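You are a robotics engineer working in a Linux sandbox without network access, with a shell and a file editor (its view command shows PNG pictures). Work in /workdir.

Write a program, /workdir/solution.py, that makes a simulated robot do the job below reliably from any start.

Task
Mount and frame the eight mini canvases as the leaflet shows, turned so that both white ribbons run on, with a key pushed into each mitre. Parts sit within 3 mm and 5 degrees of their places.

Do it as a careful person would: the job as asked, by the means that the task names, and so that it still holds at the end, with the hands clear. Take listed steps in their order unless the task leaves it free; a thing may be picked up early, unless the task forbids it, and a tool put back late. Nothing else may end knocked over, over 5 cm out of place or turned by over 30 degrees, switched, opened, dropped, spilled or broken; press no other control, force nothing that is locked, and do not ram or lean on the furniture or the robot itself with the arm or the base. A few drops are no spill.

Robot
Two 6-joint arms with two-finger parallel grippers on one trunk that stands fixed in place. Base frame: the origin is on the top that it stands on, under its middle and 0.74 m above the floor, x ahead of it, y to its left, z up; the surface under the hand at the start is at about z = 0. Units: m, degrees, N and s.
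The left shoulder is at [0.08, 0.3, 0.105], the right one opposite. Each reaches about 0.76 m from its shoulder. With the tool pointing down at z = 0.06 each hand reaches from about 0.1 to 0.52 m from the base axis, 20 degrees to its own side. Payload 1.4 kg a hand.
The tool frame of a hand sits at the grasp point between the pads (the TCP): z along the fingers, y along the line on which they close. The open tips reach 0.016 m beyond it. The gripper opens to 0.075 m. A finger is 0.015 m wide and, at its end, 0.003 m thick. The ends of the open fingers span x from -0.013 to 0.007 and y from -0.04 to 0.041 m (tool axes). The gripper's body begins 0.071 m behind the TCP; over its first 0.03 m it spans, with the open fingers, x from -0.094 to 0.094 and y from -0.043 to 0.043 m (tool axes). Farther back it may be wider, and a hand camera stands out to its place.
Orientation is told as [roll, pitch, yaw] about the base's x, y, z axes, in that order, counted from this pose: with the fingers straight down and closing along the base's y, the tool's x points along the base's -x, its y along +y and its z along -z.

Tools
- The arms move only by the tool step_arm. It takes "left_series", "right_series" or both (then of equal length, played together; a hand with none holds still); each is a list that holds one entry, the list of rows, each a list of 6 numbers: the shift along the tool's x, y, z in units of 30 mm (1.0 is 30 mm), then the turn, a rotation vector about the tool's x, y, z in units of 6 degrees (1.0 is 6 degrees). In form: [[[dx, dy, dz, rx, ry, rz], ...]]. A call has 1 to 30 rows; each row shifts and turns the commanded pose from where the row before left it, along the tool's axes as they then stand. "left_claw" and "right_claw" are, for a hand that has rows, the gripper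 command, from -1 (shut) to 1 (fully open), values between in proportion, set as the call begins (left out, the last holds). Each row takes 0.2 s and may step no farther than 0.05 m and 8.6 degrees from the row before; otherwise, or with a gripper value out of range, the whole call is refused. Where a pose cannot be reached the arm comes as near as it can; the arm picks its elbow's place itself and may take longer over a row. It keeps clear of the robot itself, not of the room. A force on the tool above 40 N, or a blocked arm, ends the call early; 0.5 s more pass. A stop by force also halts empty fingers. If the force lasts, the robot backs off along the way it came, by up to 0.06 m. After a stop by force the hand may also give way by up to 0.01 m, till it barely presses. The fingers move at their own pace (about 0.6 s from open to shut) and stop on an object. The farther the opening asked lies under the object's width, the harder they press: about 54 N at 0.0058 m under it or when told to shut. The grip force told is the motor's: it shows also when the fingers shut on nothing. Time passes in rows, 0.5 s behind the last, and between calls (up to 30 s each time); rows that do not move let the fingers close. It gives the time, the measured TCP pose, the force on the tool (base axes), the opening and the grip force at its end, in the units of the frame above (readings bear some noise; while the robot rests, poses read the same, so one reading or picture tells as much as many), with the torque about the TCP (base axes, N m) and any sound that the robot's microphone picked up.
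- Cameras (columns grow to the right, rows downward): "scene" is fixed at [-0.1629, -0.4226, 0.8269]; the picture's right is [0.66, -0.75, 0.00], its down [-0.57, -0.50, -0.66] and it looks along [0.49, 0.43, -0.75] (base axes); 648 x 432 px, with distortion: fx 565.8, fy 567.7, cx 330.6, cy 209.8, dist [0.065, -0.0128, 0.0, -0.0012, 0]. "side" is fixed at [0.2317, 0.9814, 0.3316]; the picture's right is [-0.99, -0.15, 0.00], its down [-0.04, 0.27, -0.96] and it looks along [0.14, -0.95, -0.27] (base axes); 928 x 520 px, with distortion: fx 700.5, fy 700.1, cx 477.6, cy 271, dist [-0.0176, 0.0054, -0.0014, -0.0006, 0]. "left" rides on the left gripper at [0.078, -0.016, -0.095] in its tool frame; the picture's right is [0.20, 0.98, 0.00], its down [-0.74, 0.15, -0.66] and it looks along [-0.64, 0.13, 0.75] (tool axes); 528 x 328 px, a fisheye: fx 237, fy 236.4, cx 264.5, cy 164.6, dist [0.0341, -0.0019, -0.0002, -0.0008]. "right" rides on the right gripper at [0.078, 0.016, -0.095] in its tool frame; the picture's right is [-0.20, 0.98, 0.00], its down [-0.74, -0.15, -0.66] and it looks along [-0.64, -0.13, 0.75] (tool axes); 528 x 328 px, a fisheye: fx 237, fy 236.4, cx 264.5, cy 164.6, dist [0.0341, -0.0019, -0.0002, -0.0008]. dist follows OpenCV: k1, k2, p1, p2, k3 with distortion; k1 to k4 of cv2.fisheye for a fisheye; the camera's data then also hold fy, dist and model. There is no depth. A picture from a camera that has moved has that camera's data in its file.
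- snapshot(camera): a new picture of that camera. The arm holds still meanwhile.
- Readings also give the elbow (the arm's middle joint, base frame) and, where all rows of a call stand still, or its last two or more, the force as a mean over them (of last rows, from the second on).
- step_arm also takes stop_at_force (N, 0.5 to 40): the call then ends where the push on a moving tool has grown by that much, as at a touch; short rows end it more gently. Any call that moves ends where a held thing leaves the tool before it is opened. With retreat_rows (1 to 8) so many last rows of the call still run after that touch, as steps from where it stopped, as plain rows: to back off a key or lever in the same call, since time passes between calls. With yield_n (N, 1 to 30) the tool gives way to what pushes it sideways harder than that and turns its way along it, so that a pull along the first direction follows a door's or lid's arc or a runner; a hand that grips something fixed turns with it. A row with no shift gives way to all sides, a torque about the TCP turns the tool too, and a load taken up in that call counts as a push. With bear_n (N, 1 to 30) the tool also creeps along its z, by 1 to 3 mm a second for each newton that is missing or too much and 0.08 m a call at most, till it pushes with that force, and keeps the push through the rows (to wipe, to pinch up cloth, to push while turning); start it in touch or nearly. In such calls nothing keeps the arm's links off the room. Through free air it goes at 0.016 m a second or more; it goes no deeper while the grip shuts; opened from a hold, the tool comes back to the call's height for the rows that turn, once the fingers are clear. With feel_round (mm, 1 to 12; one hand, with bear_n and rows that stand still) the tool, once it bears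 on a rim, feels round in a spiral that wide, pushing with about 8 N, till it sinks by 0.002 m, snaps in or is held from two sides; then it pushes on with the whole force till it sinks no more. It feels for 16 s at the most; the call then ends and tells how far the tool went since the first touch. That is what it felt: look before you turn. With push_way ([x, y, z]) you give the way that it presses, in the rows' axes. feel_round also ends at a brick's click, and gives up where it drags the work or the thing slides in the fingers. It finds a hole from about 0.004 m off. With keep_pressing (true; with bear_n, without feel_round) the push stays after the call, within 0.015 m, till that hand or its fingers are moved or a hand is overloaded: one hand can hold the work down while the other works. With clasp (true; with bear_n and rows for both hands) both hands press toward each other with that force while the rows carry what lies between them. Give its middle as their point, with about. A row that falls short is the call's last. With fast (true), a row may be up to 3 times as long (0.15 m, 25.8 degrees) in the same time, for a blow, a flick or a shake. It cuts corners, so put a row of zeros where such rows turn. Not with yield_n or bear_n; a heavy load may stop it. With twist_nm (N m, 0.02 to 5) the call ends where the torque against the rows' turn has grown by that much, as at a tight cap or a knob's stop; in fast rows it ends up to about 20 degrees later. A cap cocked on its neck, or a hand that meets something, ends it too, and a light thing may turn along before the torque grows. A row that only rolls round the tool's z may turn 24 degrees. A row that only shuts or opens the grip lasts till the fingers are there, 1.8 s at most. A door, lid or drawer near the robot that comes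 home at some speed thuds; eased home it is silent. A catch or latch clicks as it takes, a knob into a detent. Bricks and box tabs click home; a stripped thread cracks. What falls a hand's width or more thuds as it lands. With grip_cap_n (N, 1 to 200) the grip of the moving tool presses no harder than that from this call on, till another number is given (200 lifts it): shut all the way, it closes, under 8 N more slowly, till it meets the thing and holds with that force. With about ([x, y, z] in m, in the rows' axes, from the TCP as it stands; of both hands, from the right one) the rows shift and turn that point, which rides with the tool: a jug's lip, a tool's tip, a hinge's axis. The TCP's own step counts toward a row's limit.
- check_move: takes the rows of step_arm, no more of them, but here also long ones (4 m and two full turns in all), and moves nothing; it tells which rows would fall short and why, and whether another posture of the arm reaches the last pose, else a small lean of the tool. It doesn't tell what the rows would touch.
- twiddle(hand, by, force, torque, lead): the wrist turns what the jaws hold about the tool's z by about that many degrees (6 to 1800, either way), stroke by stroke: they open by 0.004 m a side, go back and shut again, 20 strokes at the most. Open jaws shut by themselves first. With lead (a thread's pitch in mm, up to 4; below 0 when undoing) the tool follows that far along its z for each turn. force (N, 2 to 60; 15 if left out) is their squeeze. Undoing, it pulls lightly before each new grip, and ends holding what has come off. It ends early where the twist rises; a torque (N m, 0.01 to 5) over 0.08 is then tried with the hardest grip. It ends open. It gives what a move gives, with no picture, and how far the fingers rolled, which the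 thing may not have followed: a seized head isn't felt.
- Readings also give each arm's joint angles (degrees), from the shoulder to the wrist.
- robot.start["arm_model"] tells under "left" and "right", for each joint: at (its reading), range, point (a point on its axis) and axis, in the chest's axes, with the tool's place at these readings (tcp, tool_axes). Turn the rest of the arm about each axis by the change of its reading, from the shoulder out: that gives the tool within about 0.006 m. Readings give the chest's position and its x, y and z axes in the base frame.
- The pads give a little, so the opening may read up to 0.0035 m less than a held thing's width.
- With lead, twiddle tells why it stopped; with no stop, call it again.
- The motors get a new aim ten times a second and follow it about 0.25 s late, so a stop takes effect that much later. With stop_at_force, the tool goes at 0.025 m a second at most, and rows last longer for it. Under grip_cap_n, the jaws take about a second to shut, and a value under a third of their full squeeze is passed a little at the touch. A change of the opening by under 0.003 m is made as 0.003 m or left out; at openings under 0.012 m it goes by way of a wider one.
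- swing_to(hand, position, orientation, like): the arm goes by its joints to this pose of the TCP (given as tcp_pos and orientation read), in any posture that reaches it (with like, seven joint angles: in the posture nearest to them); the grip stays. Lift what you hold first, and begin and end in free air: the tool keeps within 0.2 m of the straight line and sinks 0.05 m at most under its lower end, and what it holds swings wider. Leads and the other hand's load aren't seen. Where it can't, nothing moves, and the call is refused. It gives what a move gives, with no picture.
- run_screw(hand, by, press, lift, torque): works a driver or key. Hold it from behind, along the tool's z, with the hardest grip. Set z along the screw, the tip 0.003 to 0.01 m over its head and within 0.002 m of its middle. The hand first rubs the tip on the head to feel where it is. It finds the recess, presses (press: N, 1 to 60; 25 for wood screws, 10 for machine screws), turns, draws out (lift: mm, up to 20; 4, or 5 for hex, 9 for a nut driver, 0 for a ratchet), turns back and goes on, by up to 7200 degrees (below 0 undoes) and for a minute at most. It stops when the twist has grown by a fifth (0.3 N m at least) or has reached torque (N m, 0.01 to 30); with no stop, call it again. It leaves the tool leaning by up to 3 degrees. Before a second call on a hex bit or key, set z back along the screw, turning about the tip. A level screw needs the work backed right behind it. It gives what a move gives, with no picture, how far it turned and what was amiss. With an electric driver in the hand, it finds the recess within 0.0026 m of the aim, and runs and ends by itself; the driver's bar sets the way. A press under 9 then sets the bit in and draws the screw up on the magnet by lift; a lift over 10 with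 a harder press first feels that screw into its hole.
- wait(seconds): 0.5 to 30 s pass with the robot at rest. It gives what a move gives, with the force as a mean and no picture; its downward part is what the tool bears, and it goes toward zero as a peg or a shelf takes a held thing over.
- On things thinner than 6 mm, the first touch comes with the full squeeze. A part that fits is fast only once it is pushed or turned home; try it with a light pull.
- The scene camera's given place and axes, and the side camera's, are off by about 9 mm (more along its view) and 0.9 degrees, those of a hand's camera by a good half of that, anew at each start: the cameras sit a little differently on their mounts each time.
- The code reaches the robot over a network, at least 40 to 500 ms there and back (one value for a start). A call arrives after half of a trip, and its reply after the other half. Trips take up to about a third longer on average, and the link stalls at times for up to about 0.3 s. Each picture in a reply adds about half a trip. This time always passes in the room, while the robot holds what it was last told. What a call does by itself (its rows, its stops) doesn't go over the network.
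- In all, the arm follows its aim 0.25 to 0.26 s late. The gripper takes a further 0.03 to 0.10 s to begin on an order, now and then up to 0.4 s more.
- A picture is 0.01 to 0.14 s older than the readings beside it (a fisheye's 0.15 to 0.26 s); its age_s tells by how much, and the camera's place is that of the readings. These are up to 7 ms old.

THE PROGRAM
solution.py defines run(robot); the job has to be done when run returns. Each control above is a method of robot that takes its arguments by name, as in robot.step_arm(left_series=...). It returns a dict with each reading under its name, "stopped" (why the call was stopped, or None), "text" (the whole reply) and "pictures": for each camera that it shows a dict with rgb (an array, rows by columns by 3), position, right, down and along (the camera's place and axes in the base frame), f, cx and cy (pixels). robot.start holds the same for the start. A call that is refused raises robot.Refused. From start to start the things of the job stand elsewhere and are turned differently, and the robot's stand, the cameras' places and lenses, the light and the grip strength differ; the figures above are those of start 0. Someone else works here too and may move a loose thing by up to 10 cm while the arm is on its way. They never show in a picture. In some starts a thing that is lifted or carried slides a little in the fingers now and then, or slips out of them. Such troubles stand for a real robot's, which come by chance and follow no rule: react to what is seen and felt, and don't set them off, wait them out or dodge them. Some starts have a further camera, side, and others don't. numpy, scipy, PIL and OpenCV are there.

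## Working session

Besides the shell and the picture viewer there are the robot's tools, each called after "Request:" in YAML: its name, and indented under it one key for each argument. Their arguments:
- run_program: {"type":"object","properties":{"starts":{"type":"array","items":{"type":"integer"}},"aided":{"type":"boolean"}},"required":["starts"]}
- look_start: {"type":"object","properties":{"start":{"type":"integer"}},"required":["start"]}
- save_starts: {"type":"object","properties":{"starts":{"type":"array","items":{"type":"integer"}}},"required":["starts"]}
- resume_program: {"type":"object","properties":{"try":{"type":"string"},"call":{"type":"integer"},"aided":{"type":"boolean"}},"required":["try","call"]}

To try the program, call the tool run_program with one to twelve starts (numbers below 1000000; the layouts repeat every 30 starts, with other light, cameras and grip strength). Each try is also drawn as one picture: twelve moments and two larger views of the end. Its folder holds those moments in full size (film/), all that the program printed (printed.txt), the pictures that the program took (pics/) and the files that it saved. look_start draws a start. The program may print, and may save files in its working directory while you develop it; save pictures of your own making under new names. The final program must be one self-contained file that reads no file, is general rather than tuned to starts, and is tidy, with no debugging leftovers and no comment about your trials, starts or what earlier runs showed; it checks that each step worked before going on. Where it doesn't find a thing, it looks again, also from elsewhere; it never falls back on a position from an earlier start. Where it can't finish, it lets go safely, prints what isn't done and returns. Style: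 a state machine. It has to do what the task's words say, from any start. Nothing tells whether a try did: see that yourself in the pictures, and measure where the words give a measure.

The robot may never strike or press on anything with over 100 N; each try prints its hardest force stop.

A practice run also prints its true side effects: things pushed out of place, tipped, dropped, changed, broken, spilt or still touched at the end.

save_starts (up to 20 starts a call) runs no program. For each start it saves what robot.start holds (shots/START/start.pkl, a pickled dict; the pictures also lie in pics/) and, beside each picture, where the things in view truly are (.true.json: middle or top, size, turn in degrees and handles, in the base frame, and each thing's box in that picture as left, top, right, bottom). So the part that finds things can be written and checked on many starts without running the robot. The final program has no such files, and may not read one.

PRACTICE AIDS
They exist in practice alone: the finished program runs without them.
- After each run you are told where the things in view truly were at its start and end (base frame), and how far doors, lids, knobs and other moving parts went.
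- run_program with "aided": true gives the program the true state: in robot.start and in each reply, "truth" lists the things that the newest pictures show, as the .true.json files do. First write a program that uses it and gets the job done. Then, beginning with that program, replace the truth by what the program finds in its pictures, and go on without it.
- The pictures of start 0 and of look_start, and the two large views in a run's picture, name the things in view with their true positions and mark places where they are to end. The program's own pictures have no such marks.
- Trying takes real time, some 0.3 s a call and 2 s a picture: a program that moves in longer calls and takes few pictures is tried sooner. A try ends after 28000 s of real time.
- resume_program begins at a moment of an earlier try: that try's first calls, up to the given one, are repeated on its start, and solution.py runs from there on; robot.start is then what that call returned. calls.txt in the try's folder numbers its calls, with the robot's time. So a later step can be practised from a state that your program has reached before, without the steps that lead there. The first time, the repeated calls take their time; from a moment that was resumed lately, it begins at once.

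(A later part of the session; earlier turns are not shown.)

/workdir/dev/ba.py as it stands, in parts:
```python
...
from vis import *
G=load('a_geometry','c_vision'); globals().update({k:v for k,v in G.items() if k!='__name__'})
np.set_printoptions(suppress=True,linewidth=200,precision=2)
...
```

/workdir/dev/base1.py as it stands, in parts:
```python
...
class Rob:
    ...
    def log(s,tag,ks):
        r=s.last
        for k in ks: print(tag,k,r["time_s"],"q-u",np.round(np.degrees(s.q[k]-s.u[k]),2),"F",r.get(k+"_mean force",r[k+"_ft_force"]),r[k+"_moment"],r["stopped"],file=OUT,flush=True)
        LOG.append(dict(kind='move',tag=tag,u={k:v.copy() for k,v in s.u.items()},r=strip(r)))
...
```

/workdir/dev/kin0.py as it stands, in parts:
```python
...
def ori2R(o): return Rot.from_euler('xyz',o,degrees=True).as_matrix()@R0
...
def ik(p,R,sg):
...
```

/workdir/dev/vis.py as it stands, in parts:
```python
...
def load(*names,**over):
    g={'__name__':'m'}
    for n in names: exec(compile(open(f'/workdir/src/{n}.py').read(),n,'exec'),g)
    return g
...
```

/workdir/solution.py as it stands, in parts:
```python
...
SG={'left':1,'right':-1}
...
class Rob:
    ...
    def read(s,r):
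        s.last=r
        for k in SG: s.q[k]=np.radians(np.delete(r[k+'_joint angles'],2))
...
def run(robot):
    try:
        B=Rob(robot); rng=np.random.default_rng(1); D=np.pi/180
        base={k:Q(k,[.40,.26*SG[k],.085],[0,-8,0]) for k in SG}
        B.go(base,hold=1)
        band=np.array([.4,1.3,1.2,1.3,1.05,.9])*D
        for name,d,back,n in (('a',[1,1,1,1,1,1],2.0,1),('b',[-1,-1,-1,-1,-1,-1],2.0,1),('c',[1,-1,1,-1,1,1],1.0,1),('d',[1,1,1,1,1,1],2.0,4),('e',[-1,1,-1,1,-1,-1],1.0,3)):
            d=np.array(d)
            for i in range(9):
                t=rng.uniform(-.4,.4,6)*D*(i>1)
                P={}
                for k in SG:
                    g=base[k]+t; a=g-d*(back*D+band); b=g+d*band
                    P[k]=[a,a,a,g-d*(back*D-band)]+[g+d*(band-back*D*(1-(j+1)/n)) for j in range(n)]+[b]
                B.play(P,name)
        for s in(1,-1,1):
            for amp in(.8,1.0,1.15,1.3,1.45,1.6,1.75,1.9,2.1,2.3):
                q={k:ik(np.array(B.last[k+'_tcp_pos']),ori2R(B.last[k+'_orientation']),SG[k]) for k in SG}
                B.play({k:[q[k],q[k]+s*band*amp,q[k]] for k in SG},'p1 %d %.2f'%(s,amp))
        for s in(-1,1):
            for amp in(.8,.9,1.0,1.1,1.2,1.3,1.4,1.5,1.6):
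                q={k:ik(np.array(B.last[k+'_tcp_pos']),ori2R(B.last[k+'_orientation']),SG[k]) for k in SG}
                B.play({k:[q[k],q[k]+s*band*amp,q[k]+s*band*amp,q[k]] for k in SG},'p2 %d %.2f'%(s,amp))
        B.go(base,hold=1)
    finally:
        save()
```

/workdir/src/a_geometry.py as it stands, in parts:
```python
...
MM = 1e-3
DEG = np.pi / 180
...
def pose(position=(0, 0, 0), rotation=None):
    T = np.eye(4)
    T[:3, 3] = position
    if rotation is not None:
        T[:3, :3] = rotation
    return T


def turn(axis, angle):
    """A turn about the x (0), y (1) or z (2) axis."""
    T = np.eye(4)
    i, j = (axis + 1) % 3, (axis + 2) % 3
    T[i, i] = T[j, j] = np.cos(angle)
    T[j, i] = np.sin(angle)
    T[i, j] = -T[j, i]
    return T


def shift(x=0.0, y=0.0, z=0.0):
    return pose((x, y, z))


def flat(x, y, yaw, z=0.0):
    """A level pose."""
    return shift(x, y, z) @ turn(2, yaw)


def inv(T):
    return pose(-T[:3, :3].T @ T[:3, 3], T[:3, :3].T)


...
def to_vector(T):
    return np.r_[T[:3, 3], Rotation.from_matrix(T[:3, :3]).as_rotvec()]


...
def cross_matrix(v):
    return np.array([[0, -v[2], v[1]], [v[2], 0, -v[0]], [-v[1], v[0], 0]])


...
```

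```bash
cd /workdir && python - <<'E'
s=open('solution.py').read()
s=s.replace("P[k]=[a,a,a,g-d","P[k]=[(a+B.u[k])/2,a,a,g-d*back*D,g-d")
s=s.replace("[q[k],q[k]+s*band*amp,q[k]] for k in SG},'p1 %d %.2f'%(s,amp))","[q[k],q[k]+s*band*amp*[1,1,-1,1,1,1],q[k]] for k in SG},'p1 %d %.2f'%(s,amp))")
open('solution.py','w').write(s)
E
```

```text
(no output)
```

Request:
run_program:
  starts: [0,12]

```text
start 0: the program ran to its end; ended at 167 s after 95 calls; force stops 0; side effects: none; picture: runs/008_start0/film.png
truly, at the start (base frame, m): long frame bar middle [0.466, 0.063, 0.01], turned -87.0 degrees; long frame bar middle [0.517, 0.075, 0.01], turned 90.0 degrees; short frame bar middle [0.299, 0.274, 0.01], turned 179.0 degrees; short frame bar middle [0.347, -0.147, 0.01], turned 11.0 degrees; bow-tie key middle [0.135, 0.239, 0.009], turned 74.0 degrees; bow-tie key middle [0.315, -0.219, 0.009], turned 162.0 degrees; bow-tie key middle [0.341, 0.359, 0.009], turned -68.0 degrees; bow-tie key middle [0.389, -0.239, 0.009], turned -100.0 degrees; purple mini canvas middle [0.103, -0.103, 0.008], turned -1.0 degrees; blue mini canvas middle [0.509, 0.438, 0.008], turned 137.0 degrees; teal mini canvas middle [0.501, -0.318, 0.008], turned 8.0 degrees; green mini canvas middle [0.106, 0.154, 0.008], turned -177.0 degrees; pink mini canvas middle [0.418, 0.377, 0.008], turned 86.0 degrees; red mini canvas middle [0.14, -0.215, 0.008], turned -164.0 degrees; orange mini canvas middle [0.262, 0.376, 0.008], turned 166.0 degrees; yellow mini canvas middle [0.153, 0.035, 0.008], turned 5.0 degrees
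truly, at the end (base frame, m): long frame bar middle [0.466, 0.063, 0.01], turned -87.0 degrees; long frame bar middle [0.517, 0.075, 0.01], turned 90.0 degrees; short frame bar middle [0.299, 0.274, 0.01], turned 179.0 degrees; short frame bar middle [0.347, -0.147, 0.01], turned 11.0 degrees; bow-tie key middle [0.135, 0.239, 0.009], turned 74.0 degrees; bow-tie key middle [0.315, -0.219, 0.009], turned 162.0 degrees; bow-tie key middle [0.341, 0.359, 0.009], turned -68.0 degrees; bow-tie key middle [0.389, -0.239, 0.009], turned -100.0 degrees; purple mini canvas middle [0.103, -0.103, 0.008], turned -1.0 degrees; blue mini canvas middle [0.509, 0.438, 0.008], turned 137.0 degrees; teal mini canvas middle [0.501, -0.318, 0.008], turned 8.0 degrees; green mini canvas middle [0.106, 0.154, 0.008], turned -177.0 degrees; pink mini canvas middle [0.418, 0.377, 0.008], turned 86.0 degrees; red mini canvas middle [0.14, -0.215, 0.008], turned -164.0 degrees; orange mini canvas middle [0.262, 0.376, 0.008], turned 166.0 degrees; yellow mini canvas middle [0.153, 0.035, 0.008], turned 5.0 degrees

start 12: the program ran to its end; ended at 172 s after 95 calls; force stops 0; side effects: none; picture: runs/008_start12/film.png
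truly, at the start (base frame, m): long frame bar middle [0.466, -0.074, 0.01], turned -87.0 degrees; long frame bar middle [0.517, 0.025, 0.01], turned 90.0 degrees; short frame bar middle [0.331, 0.228, 0.01], turned 0.0 degrees; short frame bar middle [0.332, -0.19, 0.01], turned -179.0 degrees; bow-tie key middle [0.367, 0.341, 0.009], turned -12.0 degrees; bow-tie key middle [0.302, -0.288, 0.009], turned 117.0 degrees; bow-tie key middle [0.432, 0.297, 0.009], turned -46.0 degrees; bow-tie key middle [0.403, -0.238, 0.009], turned 169.0 degrees; purple mini canvas middle [0.435, -0.307, 0.008], turned 157.0 degrees; blue mini canvas middle [0.239, 0.291, 0.008], turned -13.0 degrees; teal mini canvas middle [0.569, -0.304, 0.008], turned 17.0 degrees; green mini canvas middle [0.132, 0.192, 0.008], turned -136.0 degrees; pink mini canvas middle [0.511, 0.304, 0.008], turned -170.0 degrees; red mini canvas middle [0.137, -0.097, 0.008], turned -116.0 degrees; orange mini canvas middle [0.485, 0.403, 0.008], turned 110.0 degrees; yellow mini canvas middle [0.165, -0.178, 0.008], turned 100.0 degrees
truly, at the end (base frame, m): long frame bar middle [0.466, -0.074, 0.01], turned -87.0 degrees; long frame bar middle [0.517, 0.025, 0.01], turned 90.0 degrees; short frame bar middle [0.331, 0.228, 0.01], turned 0.0 degrees; short frame bar middle [0.332, -0.19, 0.01], turned -179.0 degrees; bow-tie key middle [0.367, 0.341, 0.009], turned -12.0 degrees; bow-tie key middle [0.302, -0.288, 0.009], turned 117.0 degrees; bow-tie key middle [0.432, 0.297, 0.009], turned -46.0 degrees; bow-tie key middle [0.403, -0.238, 0.009], turned 169.0 degrees; purple mini canvas middle [0.435, -0.307, 0.008], turned 157.0 degrees; blue mini canvas middle [0.239, 0.291, 0.008], turned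 -13.0 degrees; teal mini canvas middle [0.569, -0.304, 0.008], turned 17.0 degrees; green mini canvas middle [0.132, 0.192, 0.008], turned -136.0 degrees; pink mini canvas middle [0.511, 0.304, 0.008], turned -170.0 degrees; red mini canvas middle [0.137, -0.097, 0.008], turned -116.0 degrees; orange mini canvas middle [0.485, 0.403, 0.008], turned 110.0 degrees; yellow mini canvas middle [0.165, -0.178, 0.008], turned 100.0 degrees
```

```bash
cd /workdir && cat > dev/c1.py <<'E'
import sys,pickle; sys.path.insert(0,'dev')
from kin0 import *
np.set_printoptions(suppress=True,linewidth=200,precision=2)
SG={'left':1,'right':-1}
def qq(r,k): return np.degrees(ik(np.array(r[k+'_tcp_pos']),ori2R(r[k+'_orientation']),SG[k])+np.radians(np.delete(r[k+'_joint angles'],2)))/2
for s in(0,12):
    L=pickle.load(open(f'runs/008_start{s}/log.pkl','rb'))
    for k in SG:
        print(s,k)
        for n in 'abcde':
            e=np.array([np.degrees(x['u'][k])-qq(x['r'],k) for x in L if x['tag']==n]); print(' ',n,e.mean(0),e.std(0),'same',e[0]-e[1])
        if k=='left':
          for a,b in zip(L,L[1:]):
            if b['tag'][:1]=='p' and s==0: print('  ',b['tag'],qq(b['r'],k)-qq(a['r'],k))
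E
python dev/c1.py
```

```text
0 left
  a [0.37 0.97 0.91 1.27 0.83 0.69] [0.15 0.22 0.41 0.25 0.12 0.14] same [-0.16  0.54 -0.42  0.01 -0.36 -0.06]
  b [-0.36 -1.54 -1.13 -1.39 -0.99 -0.79] [0.11 0.22 0.37 0.3  0.05 0.12] same [-0.    0.07 -0.19  0.06 -0.12 -0.3 ]
  c [ 0.61 -1.73  0.76 -1.24  0.96  0.72] [0.11 0.16 0.23 0.15 0.06 0.13] same [-0.19 -0.11  0.34 -0.18  0.    0.06]
  d [0.6  1.24 0.81 1.5  0.84 0.82] [0.08 0.11 0.21 0.16 0.09 0.09] same [ 0.03  0.31 -0.09  0.19  0.1   0.29]
  e [-0.27  1.17 -1.31  1.4  -0.81 -0.56] [0.08 0.18 0.21 0.09 0.12 0.08] same [-0.21  0.13 -0.38  0.04 -0.3  -0.11]
   p1 1 0.80 [ 0.   -0.04 -0.04 -0.11  0.06 -0.  ]
   p1 1 1.00 [ 0.01  0.05 -0.06  0.06 -0.    0.06]
   p1 1 1.15 [ 0.07  0.    0.01 -0.01  0.1  -0.03]
   p1 1 1.30 [-0.07 -0.04  0.04 -0.05  0.01 -0.02]
   p1 1 1.45 [ 0.    0.03 -0.03  0.02  0.21  0.15]
   p1 1 1.60 [-0.02  0.13 -0.03  0.02  0.31  0.13]
   p1 1 1.75 [ 0.06  0.01  0.02 -0.01  0.25  0.06]
   p1 1 1.90 [-0.02  0.49 -0.47  0.25  0.25  0.14]
   p1 1 2.10 [-0.02  0.3  -0.29  0.21  0.31  0.28]
   p1 1 2.30 [-0.03  0.8  -0.72  0.39  0.24  0.18]
   p1 -1 0.80 [-0.03  0.04  0.04 -0.02  0.05  0.02]
   p1 -1 1.00 [-0.15 -0.03  0.05 -0.03 -0.06 -0.2 ]
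   p1 -1 1.15 [-0.11 -0.    0.   -0.01 -0.11 -0.11]
   p1 -1 1.30 [-0.01  0.02  0.09 -0.01 -0.01 -0.16]
   p1 -1 1.45 [-0.08 -0.01  0.43 -0.22 -0.07 -0.13]
   p1 -1 1.60 [-0.11 -0.02  0.53 -0.31 -0.12 -0.16]
   p1 -1 1.75 [-0.08  0.05  0.68 -0.4  -0.14 -0.33]
   p1 -1 1.90 [-0.05 -0.05  0.62 -0.39 -0.28 -0.4 ]
   p1 -1 2.10 [-0.18  0.02  0.77 -0.45 -0.3  -0.53]
   p1 -1 2.30 [-0.1  -0.09  1.08 -0.51 -0.28 -0.29]
   p1 1 0.80 [-0.06  0.    0.01  0.04 -0.   -0.06]
   p1 1 1.00 [-0.01  0.06 -0.01  0.   -0.   -0.01]
   p1 1 1.15 [ 0.01  0.    0.01 -0.01  0.    0.01]
   p1 1 1.30 [-0.    0.01 -0.01 -0.04  0.1   0.05]
   p1 1 1.45 [-0.03 -0.04  0.05  0.04  0.15 -0.08]
   p1 1 1.60 [-0.02  0.03 -0.05 -0.02  0.15  0.08]
   p1 1 1.75 [ 0.02  0.44 -0.49  0.21  0.3   0.12]
   p1 1 1.90 [ 0.01  0.34 -0.18  0.06  0.41  0.21]
   p1 1 2.10 [-0.04  0.52 -0.45  0.24  0.39  0.07]
   p1 1 2.30 [ 0.02  0.71 -0.85  0.51  0.4   0.22]
   p2 -1 0.80 [ 0.    0.    0.01 -0.01  0.    0.  ]
   p2 -1 0.90 [-0.01  0.04 -0.12  0.03 -0.   -0.11]
   p2 -1 1.00 [-0.09 -0.07  0.05 -0.14 -0.1  -0.19]
   p2 -1 1.10 [-0.1   0.01 -0.03 -0.24 -0.05 -0.3 ]
   p2 -1 1.20 [-0.02  0.03 -0.05 -0.28 -0.04 -0.17]
   p2 -1 1.30 [-0.19 -0.03  0.06 -0.3  -0.3  -0.24]
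   p2 -1 1.40 [-0.22  0.02 -0.42 -0.22 -0.36 -0.62]
   p2 -1 1.50 [-0.27  0.   -0.17 -0.35 -0.42 -0.67]
   p2 -1 1.60 [-0.22 -0.04 -0.74 -0.24 -0.41 -0.57]
   p2 1 0.80 [-0.1  -0.01  0.01 -0.   -0.11 -0.1 ]
   p2 1 0.90 [-0.01  0.01  0.01 -0.03  0.1  -0.01]
   p2 1 1.00 [ 0.02  0.02  0.15  0.03 -0.    0.07]
   p2 1 1.10 [-0.03  0.07  0.06 -0.03  0.09 -0.08]
   p2 1 1.20 [-0.    0.34 -0.05  0.31  0.09  0.15]
   p2 1 1.30 [0.14 0.05 0.4  0.06 0.17 0.39]
   p2 1 1.40 [-0.12  0.37  0.48  0.26  0.24  0.44]
   p2 1 1.50 [0.04 0.67 0.49 0.36 0.32 0.34]
   p2 1 1.60 [-0.02  0.83  0.66  0.44  0.4   0.39]
0 right
  a [0.25 1.12 0.54 1.37 1.16 0.94] [0.1  0.19 0.2  0.17 0.11 0.18] same [ 0.21  0.27 -0.09 -0.03 -0.16 -0.08]
  b [-0.23 -1.15 -1.26 -1.11 -1.31 -0.98] [0.14 0.14 0.21 0.12 0.08 0.18] same [-0.05 -0.06 -0.09  0.11  0.16  0.15]
  c [ 0.44 -1.66  0.84 -1.23  1.23  1.07] [0.1  0.19 0.34 0.25 0.1  0.17] same [-0.03  0.01 -0.16  0.35  0.17 -0.33]
  d [0.54 1.23 0.84 1.38 1.21 1.01] [0.08 0.14 0.25 0.17 0.07 0.11] same [-0.07  0.31 -0.12  0.11  0.04  0.13]
  e [-0.2   1.16 -1.31  1.39 -1.14 -0.79] [0.1  0.11 0.1  0.11 0.15 0.18] same [ 0.   -0.18  0.14 -0.22 -0.03  0.1 ]
12 left
  a [0.32 1.18 0.57 1.43 1.26 0.78] [0.08 0.12 0.27 0.18 0.11 0.1 ] same [-0.21  0.07 -0.17  0.04 -0.26 -0.26]
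  b [-0.22 -1.32 -1.19 -1.27 -1.3  -0.75] [0.08 0.16 0.18 0.1  0.1  0.11] same [-0.07  0.3  -0.35  0.1  -0.14  0.13]
  c [ 0.41 -1.65  0.81 -1.23  1.16  0.83] [0.08 0.12 0.15 0.11 0.13 0.15] same [ 0.18  0.2  -0.22  0.04  0.32  0.28]
  d [0.52 1.36 0.73 1.57 1.14 0.81] [0.07 0.13 0.14 0.13 0.1  0.1 ] same [ 0.09  0.15 -0.13  0.22 -0.01  0.09]
  e [-0.15  1.29 -1.51  1.57 -1.16 -0.59] [0.07 0.21 0.25 0.19 0.07 0.1 ] same [-0.03  0.58 -0.79  0.6  -0.08 -0.08]
12 right
  a [0.27 0.96 0.66 1.33 0.93 1.06] [0.07 0.16 0.26 0.17 0.08 0.06] same [-0.12  0.06 -0.05  0.34 -0.07 -0.07]
  b [-0.25 -1.15 -1.2  -1.18 -0.96 -1.01] [0.08 0.11 0.15 0.13 0.1  0.16] same [ 0.11 -0.1  -0.09  0.21  0.27  0.31]
  c [ 0.5  -1.62  0.96 -1.29  1.05  0.99] [0.08 0.11 0.1  0.11 0.07 0.14] same [-0.08  0.1  -0.05 -0.04 -0.02 -0.32]
  d [0.54 1.17 0.87 1.36 0.98 1.02] [0.06 0.08 0.14 0.15 0.11 0.05] same [ 0.01 -0.08  0.22 -0.1   0.01  0.  ]
  e [-0.21  1.12 -1.43  1.4  -0.79 -0.88] [0.09 0.11 0.17 0.17 0.1  0.21] same [ 0.    0.28 -0.26  0.33  0.05  0.35]
```

```bash
cd /workdir && cat > src/b_kinematics.py <<'E'
# --------------------------------------------------------------------------------------
# The arms' kinematics. `side` is +1 for the left arm and -1 for the right one
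# --------------------------------------------------------------------------------------

DOWN = turn(1, np.pi)  # the tool's axes at roll = pitch = yaw = 0
UPPER_ARM, FOREARM, FOREARM_DROP, WRIST = 0.264, 0.245, 0.06, 0.074
WRIST_TO_TOOL = np.array([0.044, 0.0, 0.1663])
JOINT_AXES = (2, 1, 1, 1, 0, 2)
JOINT_STEPS = ((0, 0, 0), (0.02, 0, 0), (0, 0, UPPER_ARM), (-FOREARM_DROP, 0, FOREARM), (0, 0, WRIST), (0, 0, 0))
JOINT_LOW = np.array([-148, -88, 2, -88, 2, -118]) * DEG
JOINT_HIGH = np.array([173, 118, 175, 88, 178, 118]) * DEG


def shoulder(side):
    return np.array([0.06, 0.3 * side, 0.105])


def joint_signs(side):
    return np.array([-side, 1, 1, 1, -side, -side])


def links(q, side):
    """The frames of the six joints and of the tool, for joint angles of shape (..., 6)."""
    angles = (q - (0, 0, 0, 0, np.pi / 2, 0)) * joint_signs(side)
    T, frames = pose(shoulder(side)), []
    for j in range(6):
        T = T @ pose(JOINT_STEPS[j]) @ turn(JOINT_AXES[j], angles[..., j])
        frames.append(T)
    return frames + [T @ pose(WRIST_TO_TOOL)]


def forward(q, side):
    return links(q, side)[-1]


def backward(T, side):
    """Joint angles for tool poses of shape (..., 4, 4); NaN where the arm is too short."""
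    R = T[..., :3, :3]
    wrist = T[..., :3, 3] - R @ WRIST_TO_TOOL - shoulder(side)
    heading = np.arctan2(wrist[..., 1], wrist[..., 0])
    M = turn(2, -heading)[..., :3, :3] @ R
    lean = -np.arcsin(np.clip(M[..., 1, 2], -1, 1))
    pitch = np.arctan2(M[..., 0, 2], M[..., 2, 2]) % (2 * np.pi)
    rest = (turn(0, -lean) @ turn(1, -pitch))[..., :3, :3] @ M
    roll = np.arctan2(rest[..., 1, 0], rest[..., 0, 0])
    out = np.hypot(wrist[..., 0], wrist[..., 1]) - JOINT_STEPS[1][0] - WRIST * np.sin(pitch)
    up = wrist[..., 2] - WRIST * np.cos(pitch)
    lower = np.hypot(FOREARM, FOREARM_DROP)
    cosine = (out ** 2 + up ** 2 - UPPER_ARM ** 2 - lower ** 2) / (2 * UPPER_ARM * lower)
    bend = np.arccos(np.where(abs(cosine) < 1, cosine, np.nan))
    lift = np.arctan2(out, up) - np.arctan2(lower * np.sin(bend), UPPER_ARM + lower * np.cos(bend))
    elbow = bend + np.arctan2(FOREARM_DROP, FOREARM)
    return np.stack([-side * heading, lift, elbow, pitch - lift - elbow, np.pi / 2 - side * lean, -side * roll], -1)


def jacobian(q, side, point=None):
    """How a point of the hand (the TCP if none is given) shifts and turns with each joint."""
    frames = links(q, side)
    point = frames[-1][:3, 3] if point is None else point
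    axes = np.array([f[:3, a] for f, a in zip(frames, JOINT_AXES)]) * joint_signs(side)[:, None]
    return np.hstack([np.cross(axes, point - np.array([f[:3, 3] for f in frames[:6]])), axes]).T


def weight_torques(q, side):
    """Roughly what the arm's own weight puts on each joint (N m)."""
    frames = links(q, side)
    masses = ((1, (0, 0, 0.13), 1.2), (2, (-0.05, 0, 0.12), 1.0), (4, (0, 0, 0), 0.85), (6, (-0.035, 0, -0.09), 0.8))
    torques = np.zeros(np.shape(q))
    for link, centre, mass in masses:
        centre = frames[link][..., :3, :3] @ np.array(centre) + frames[link][..., :3, 3]
        for j in range(1, min(link, 5) + 1):
            lever, axis = centre - frames[j][..., :3, 3], frames[j][..., :3, JOINT_AXES[j]]
            torques[..., j] += 9.81 * mass * (lever[..., 0] * axis[..., 1] - lever[..., 1] * axis[..., 0])
    return torques * joint_signs(side)


E
python - <<'E'
s=open('/workdir/src/a_geometry.py').read()
a=s.index('def turn'); b=s.index('def shift')
s=s[:a]+'''def turn(axis, angle):
    """A turn about the x (0), y (1) or z (2) axis; an array of angles gives an array of turns."""
    T = np.zeros(np.shape(angle) + (4, 4))
    i, j = (axis + 1) % 3, (axis + 2) % 3
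    T[..., axis, axis] = T[..., 3, 3] = 1
    T[..., i, i] = T[..., j, j] = np.cos(angle)
    T[..., j, i] = np.sin(angle)
    T[..., i, j] = -T[..., j, i]
    return T


'''+s[b:]
open('/workdir/src/a_geometry.py','w').write(s)
E
sed -i "s/G=load('a_geometry','c_vision')/G=load('a_geometry','b_kinematics','c_vision')/" dev/ba.py
cat > dev/e6.py <<'E'
from ba import *
R=[r for r in pickle.load(open('dev/poses.pkl','rb')) if r['share']>.72]
BYS={0:.075,15:-.025,25:.174,29:-.32,1:-.125,12:.024}
arms=sorted({(r['s'],r['k']) for r in R}); 
# linear model about per-arm nonlinear offset solution
def feats(r,q,sg,T):
    J=jacobian(q,sg); p=T[:3,3]; t=weight_torques(q,sg); e=r['u']-q; F={}
    base=np.eye(6); base[:3,3:]=-cross_matrix(p-shoulder(sg)); tl=np.zeros((6,6)); tl[:3,:3]=tl[3:,3:]=T[:3,:3]
    F['off']=J*DEG; F['shift']=base[:,:3]*MM; F['tilt']=base[:,3:5]*DEG; F['toolp']=tl[:,:3]*MM*np.array([1,sg,1]); F['toolr']=tl[:,3:]*DEG*np.array([sg,1,sg])
    F['comp']=J*t*DEG; F['gplay']=J*np.tanh(t/.03)*DEG; F['play']=J*np.clip(e/(np.array([.4,1.3,1.2,1.3,1.05,.9])*DEG*.5),-1,1)*DEG; F['lin']=J*e
    qm=np.array([.5,.5,1.4,1.2,1.57,0]); F['scale']=J*(q-qm)*.01; F['sin2']=J*np.sin(2*q)*DEG; F['cos2']=J*np.cos(2*q)*DEG; F['sin1']=J*np.sin(q)*DEG; F['cos1']=J*np.cos(q)*DEG
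    F['zlin']=np.outer(np.eye(6)[2],np.r_[p[0]-.3,(p[1]-.3*sg)*sg])*.01
    return F
data=[]
for a in arms:
    X=[r for r in R if (r['s'],r['k'])==a]; sg=1 if a[1]=='left' else -1; off=np.zeros(6); c=np.zeros(3)
    for it in range(3):
        rows=[]
        for r in X:
            q=backward(r['tool'],sg); T=shift(*c)@forward(q+off,sg); M=flat(.32,BYS[a[0]],0)@r['cam']@inv(r['mount'])
            F=feats(r,q,sg,T); F['off']=jacobian(q+off,sg)*DEG
            rows.append((F,np.r_[M[:3,3]-T[:3,3],to_vector(M@inv(T))[3:]]))
        W=1/np.r_[[.5*MM]*3,[.12*DEG]*3]
        A=np.vstack([np.c_[F['off'],F['shift']]*W[:,None] for F,y in rows]); y=np.concatenate([y*W for F,y in rows])
        x=np.linalg.lstsq(A,y,rcond=None)[0]
        if it<2: off+=x[:6]*DEG; c+=x[6:]*MM
    data.append((rows,off,c))
def go(per,sh,show=False):
    As=[];ys=[]; n=len(data); 
    sizes={k:v.shape[1] for k,v in data[0][0][0][0].items()}; np_=sum(sizes[k] for k in per); ns=sum(sizes[k] for k in sh)
    for i,(rows,_,_) in enumerate(data):
        for F,y in rows:
            A=np.zeros((6,n*np_+ns)); A[:,i*np_:(i+1)*np_]=np.hstack([F[k]*per[k] for k in per])
            if sh: A[:,n*np_:]=np.hstack([F[k]*sh[k] for k in sh])
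            As.append(A*W[:,None]); ys.append(y*W)
    A=np.vstack(As); y=np.concatenate(ys); H=A.T@A+np.eye(A.shape[1]); x=np.linalg.solve(H,A.T@y)
    res=((y-A@x).reshape(-1,6)/W)/np.r_[[MM]*3,[DEG]*3]; ev=.5*(((y-A@x)**2).sum()+x@x+np.linalg.slogdet(H)[1])
    print(list(per)[2:],list(sh),res.std(0),'nll %.0f'%ev)
    if show:
        o=n*np_
        for k in sh: print('  ',k,x[o:o+sizes[k]]*sh[k]); o+=sizes[k]
        o=0; Xp=x[:n*np_].reshape(n,np_)
        for k in per:
            v=Xp[:,o:o+sizes[k]]*per[k]; o+=sizes[k]
            if k=='off': v=v+np.array([d[1] for d in data])/DEG
            if k=='shift': v=v+np.array([d[2] for d in data])/MM
            print('  per',k,v.mean(0),v.std(0))
            if k in('off','shift') and show>1: print(v)
B=dict(off=3,shift=10)
go(B,{})
go(B,dict(play=1))
go(B,dict(lin=1))
go(B,dict(play=1,comp=1))
go(B,dict(play=1,comp=1,tilt=2))
go(B,dict(play=1,comp=1,tilt=2,toolp=2,toolr=.5))
S=dict(play=1,comp=1,tilt=2,toolp=2,toolr=.5,gplay=.3)
go(B,S)
go({**B,'toolp':.5,'toolr':.2},S)
go({**B,'toolp':.5,'toolr':.2,'tilt':.3},S)
B2={**B,'toolp':.5,'toolr':.2,'tilt':.3}
for k,v in dict(scale=.3,comp=.05,play=.05,sin2=.15,cos2=.15,gplay=.1,zlin=1).items(): go({**B2,k:v},S)
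for k,v in dict(scale=1,lin=1,sin2=.5,zlin=2).items(): go(B2,{**S,k:v})
go(B2,S,2)
E
python dev/e6.py
```

```text
[] [] [0.88 0.95 0.86 0.31 0.23 0.19] nll 3772
[] ['play'] [0.75 0.71 0.82 0.31 0.22 0.11] nll 3088
[] ['lin'] [0.75 0.71 0.82 0.31 0.22 0.11] nll 3088
[] ['play', 'comp'] [0.72 0.68 0.77 0.29 0.18 0.12] nll 2744
[] ['play', 'comp', 'tilt'] [0.58 0.53 0.53 0.15 0.16 0.09] nll 1572
[] ['play', 'comp', 'tilt', 'toolp', 'toolr'] [0.43 0.44 0.51 0.13 0.14 0.09] nll 1323
[] ['play', 'comp', 'tilt', 'toolp', 'toolr', 'gplay'] [0.42 0.44 0.51 0.13 0.14 0.09] nll 1317
['toolp', 'toolr'] ['play', 'comp', 'tilt', 'toolp', 'toolr', 'gplay'] [0.4  0.4  0.5  0.11 0.13 0.09] nll 1276
['toolp', 'toolr', 'tilt'] ['play', 'comp', 'tilt', 'toolp', 'toolr', 'gplay'] [0.37 0.37 0.39 0.08 0.12 0.09] nll 1154
['toolp', 'toolr', 'tilt', 'scale'] ['play', 'comp', 'tilt', 'toolp', 'toolr', 'gplay'] [0.36 0.35 0.38 0.08 0.11 0.07] nll 1151
['toolp', 'toolr', 'tilt', 'comp'] ['play', 'comp', 'tilt', 'toolp', 'toolr', 'gplay'] [0.38 0.37 0.39 0.08 0.12 0.09] nll 1156
['toolp', 'toolr', 'tilt', 'play'] ['play', 'comp', 'tilt', 'toolp', 'toolr', 'gplay'] [0.37 0.36 0.36 0.08 0.12 0.07] nll 1163
['toolp', 'toolr', 'tilt', 'sin2'] ['play', 'comp', 'tilt', 'toolp', 'toolr', 'gplay'] [0.36 0.34 0.38 0.08 0.12 0.07] nll 1160
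['toolp', 'toolr', 'tilt', 'cos2'] ['play', 'comp', 'tilt', 'toolp', 'toolr', 'gplay'] [0.36 0.36 0.38 0.08 0.12 0.08] nll 1177
['toolp', 'toolr', 'tilt', 'gplay'] ['play', 'comp', 'tilt', 'toolp', 'toolr', 'gplay'] [0.37 0.37 0.39 0.08 0.12 0.08] nll 1168
['toolp', 'toolr', 'tilt', 'zlin'] ['play', 'comp', 'tilt', 'toolp', 'toolr', 'gplay'] [0.37 0.36 0.35 0.08 0.12 0.09] nll 1147
['toolp', 'toolr', 'tilt'] ['play', 'comp', 'tilt', 'toolp', 'toolr', 'gplay', 'scale'] [0.37 0.36 0.38 0.08 0.12 0.08] nll 1143
['toolp', 'toolr', 'tilt'] ['play', 'comp', 'tilt', 'toolp', 'toolr', 'gplay', 'lin'] [0.37 0.36 0.39 0.08 0.12 0.08] nll 1160
['toolp', 'toolr', 'tilt'] ['play', 'comp', 'tilt', 'toolp', 'toolr', 'gplay', 'sin2'] [0.37 0.36 0.38 0.08 0.12 0.08] nll 1141
['toolp', 'toolr', 'tilt'] ['play', 'comp', 'tilt', 'toolp', 'toolr', 'gplay', 'zlin'] [0.37 0.37 0.38 0.08 0.12 0.08] nll 1149
['toolp', 'toolr', 'tilt'] ['play', 'comp', 'tilt', 'toolp', 'toolr', 'gplay'] [0.37 0.37 0.39 0.08 0.12 0.09] nll 1154
   play [-0.17 -0.07 -0.04 -0.07 -0.14 -0.08]
   comp [ 0.    0.06 -0.    0.32  0.8   0.04]
   tilt [ 0.03 -0.98]
   toolp [-1.07 -0.02 -1.3 ]
   toolr [-0.03 -0.19 -0.01]
   gplay [ 0.   -0.01 -0.09  0.08  0.03  0.09]
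  per off [-0.02 -0.14  0.46  0.06  0.08  0.03] [0.35 0.29 0.21 2.34 1.06 2.03]
[[-0.54  0.22  0.68  2.55 -0.8  -4.78]
 [ 0.02  0.04  0.21 -3.56  0.22  2.54]
 [-0.11 -0.07  0.4  -0.95 -0.01 -1.  ]
 [ 0.53  0.15  0.24  1.07  1.56  2.05]
 [ 0.25 -0.37  0.26 -1.81  1.29  1.85]
 [ 0.19 -0.64  0.34 -0.09  0.59 -0.75]
 [ 0.25 -0.62  0.25  1.39  1.21  1.89]
 [-0.02 -0.08  0.71  4.86 -1.13 -0.24]
 [ 0.19  0.17  0.55  0.37  0.63 -1.77]
 [-0.72 -0.34  0.56 -0.04 -1.81  0.18]
 [-0.29  0.02  0.84 -3.18 -0.89  0.33]]
  per shift [ 1.4  -0.78 -1.76] [10.2   2.21  2.01]
[[ 13.15  -3.99  -3.61]
 [-15.23  -0.03  -0.2 ]
 [ -3.62  -1.83  -1.05]
 [  5.5    0.19  -3.09]
 [ -7.35  -2.23  -0.26]
 [  0.61   1.12  -2.26]
 [  5.6   -0.9   -2.62]
 [ 22.73  -1.8   -5.46]
 [  3.74  -3.4   -0.35]
 [  0.31  -0.13  -2.73]
 [-10.06   4.38   2.29]]
  per toolp [-0.01 -0.   -0.01] [0.21 0.15 0.31]
  per toolr [-0. -0. -0.] [0.09 0.08 0.02]
  per tilt [ 0. -0.] [0.12 0.29]
```

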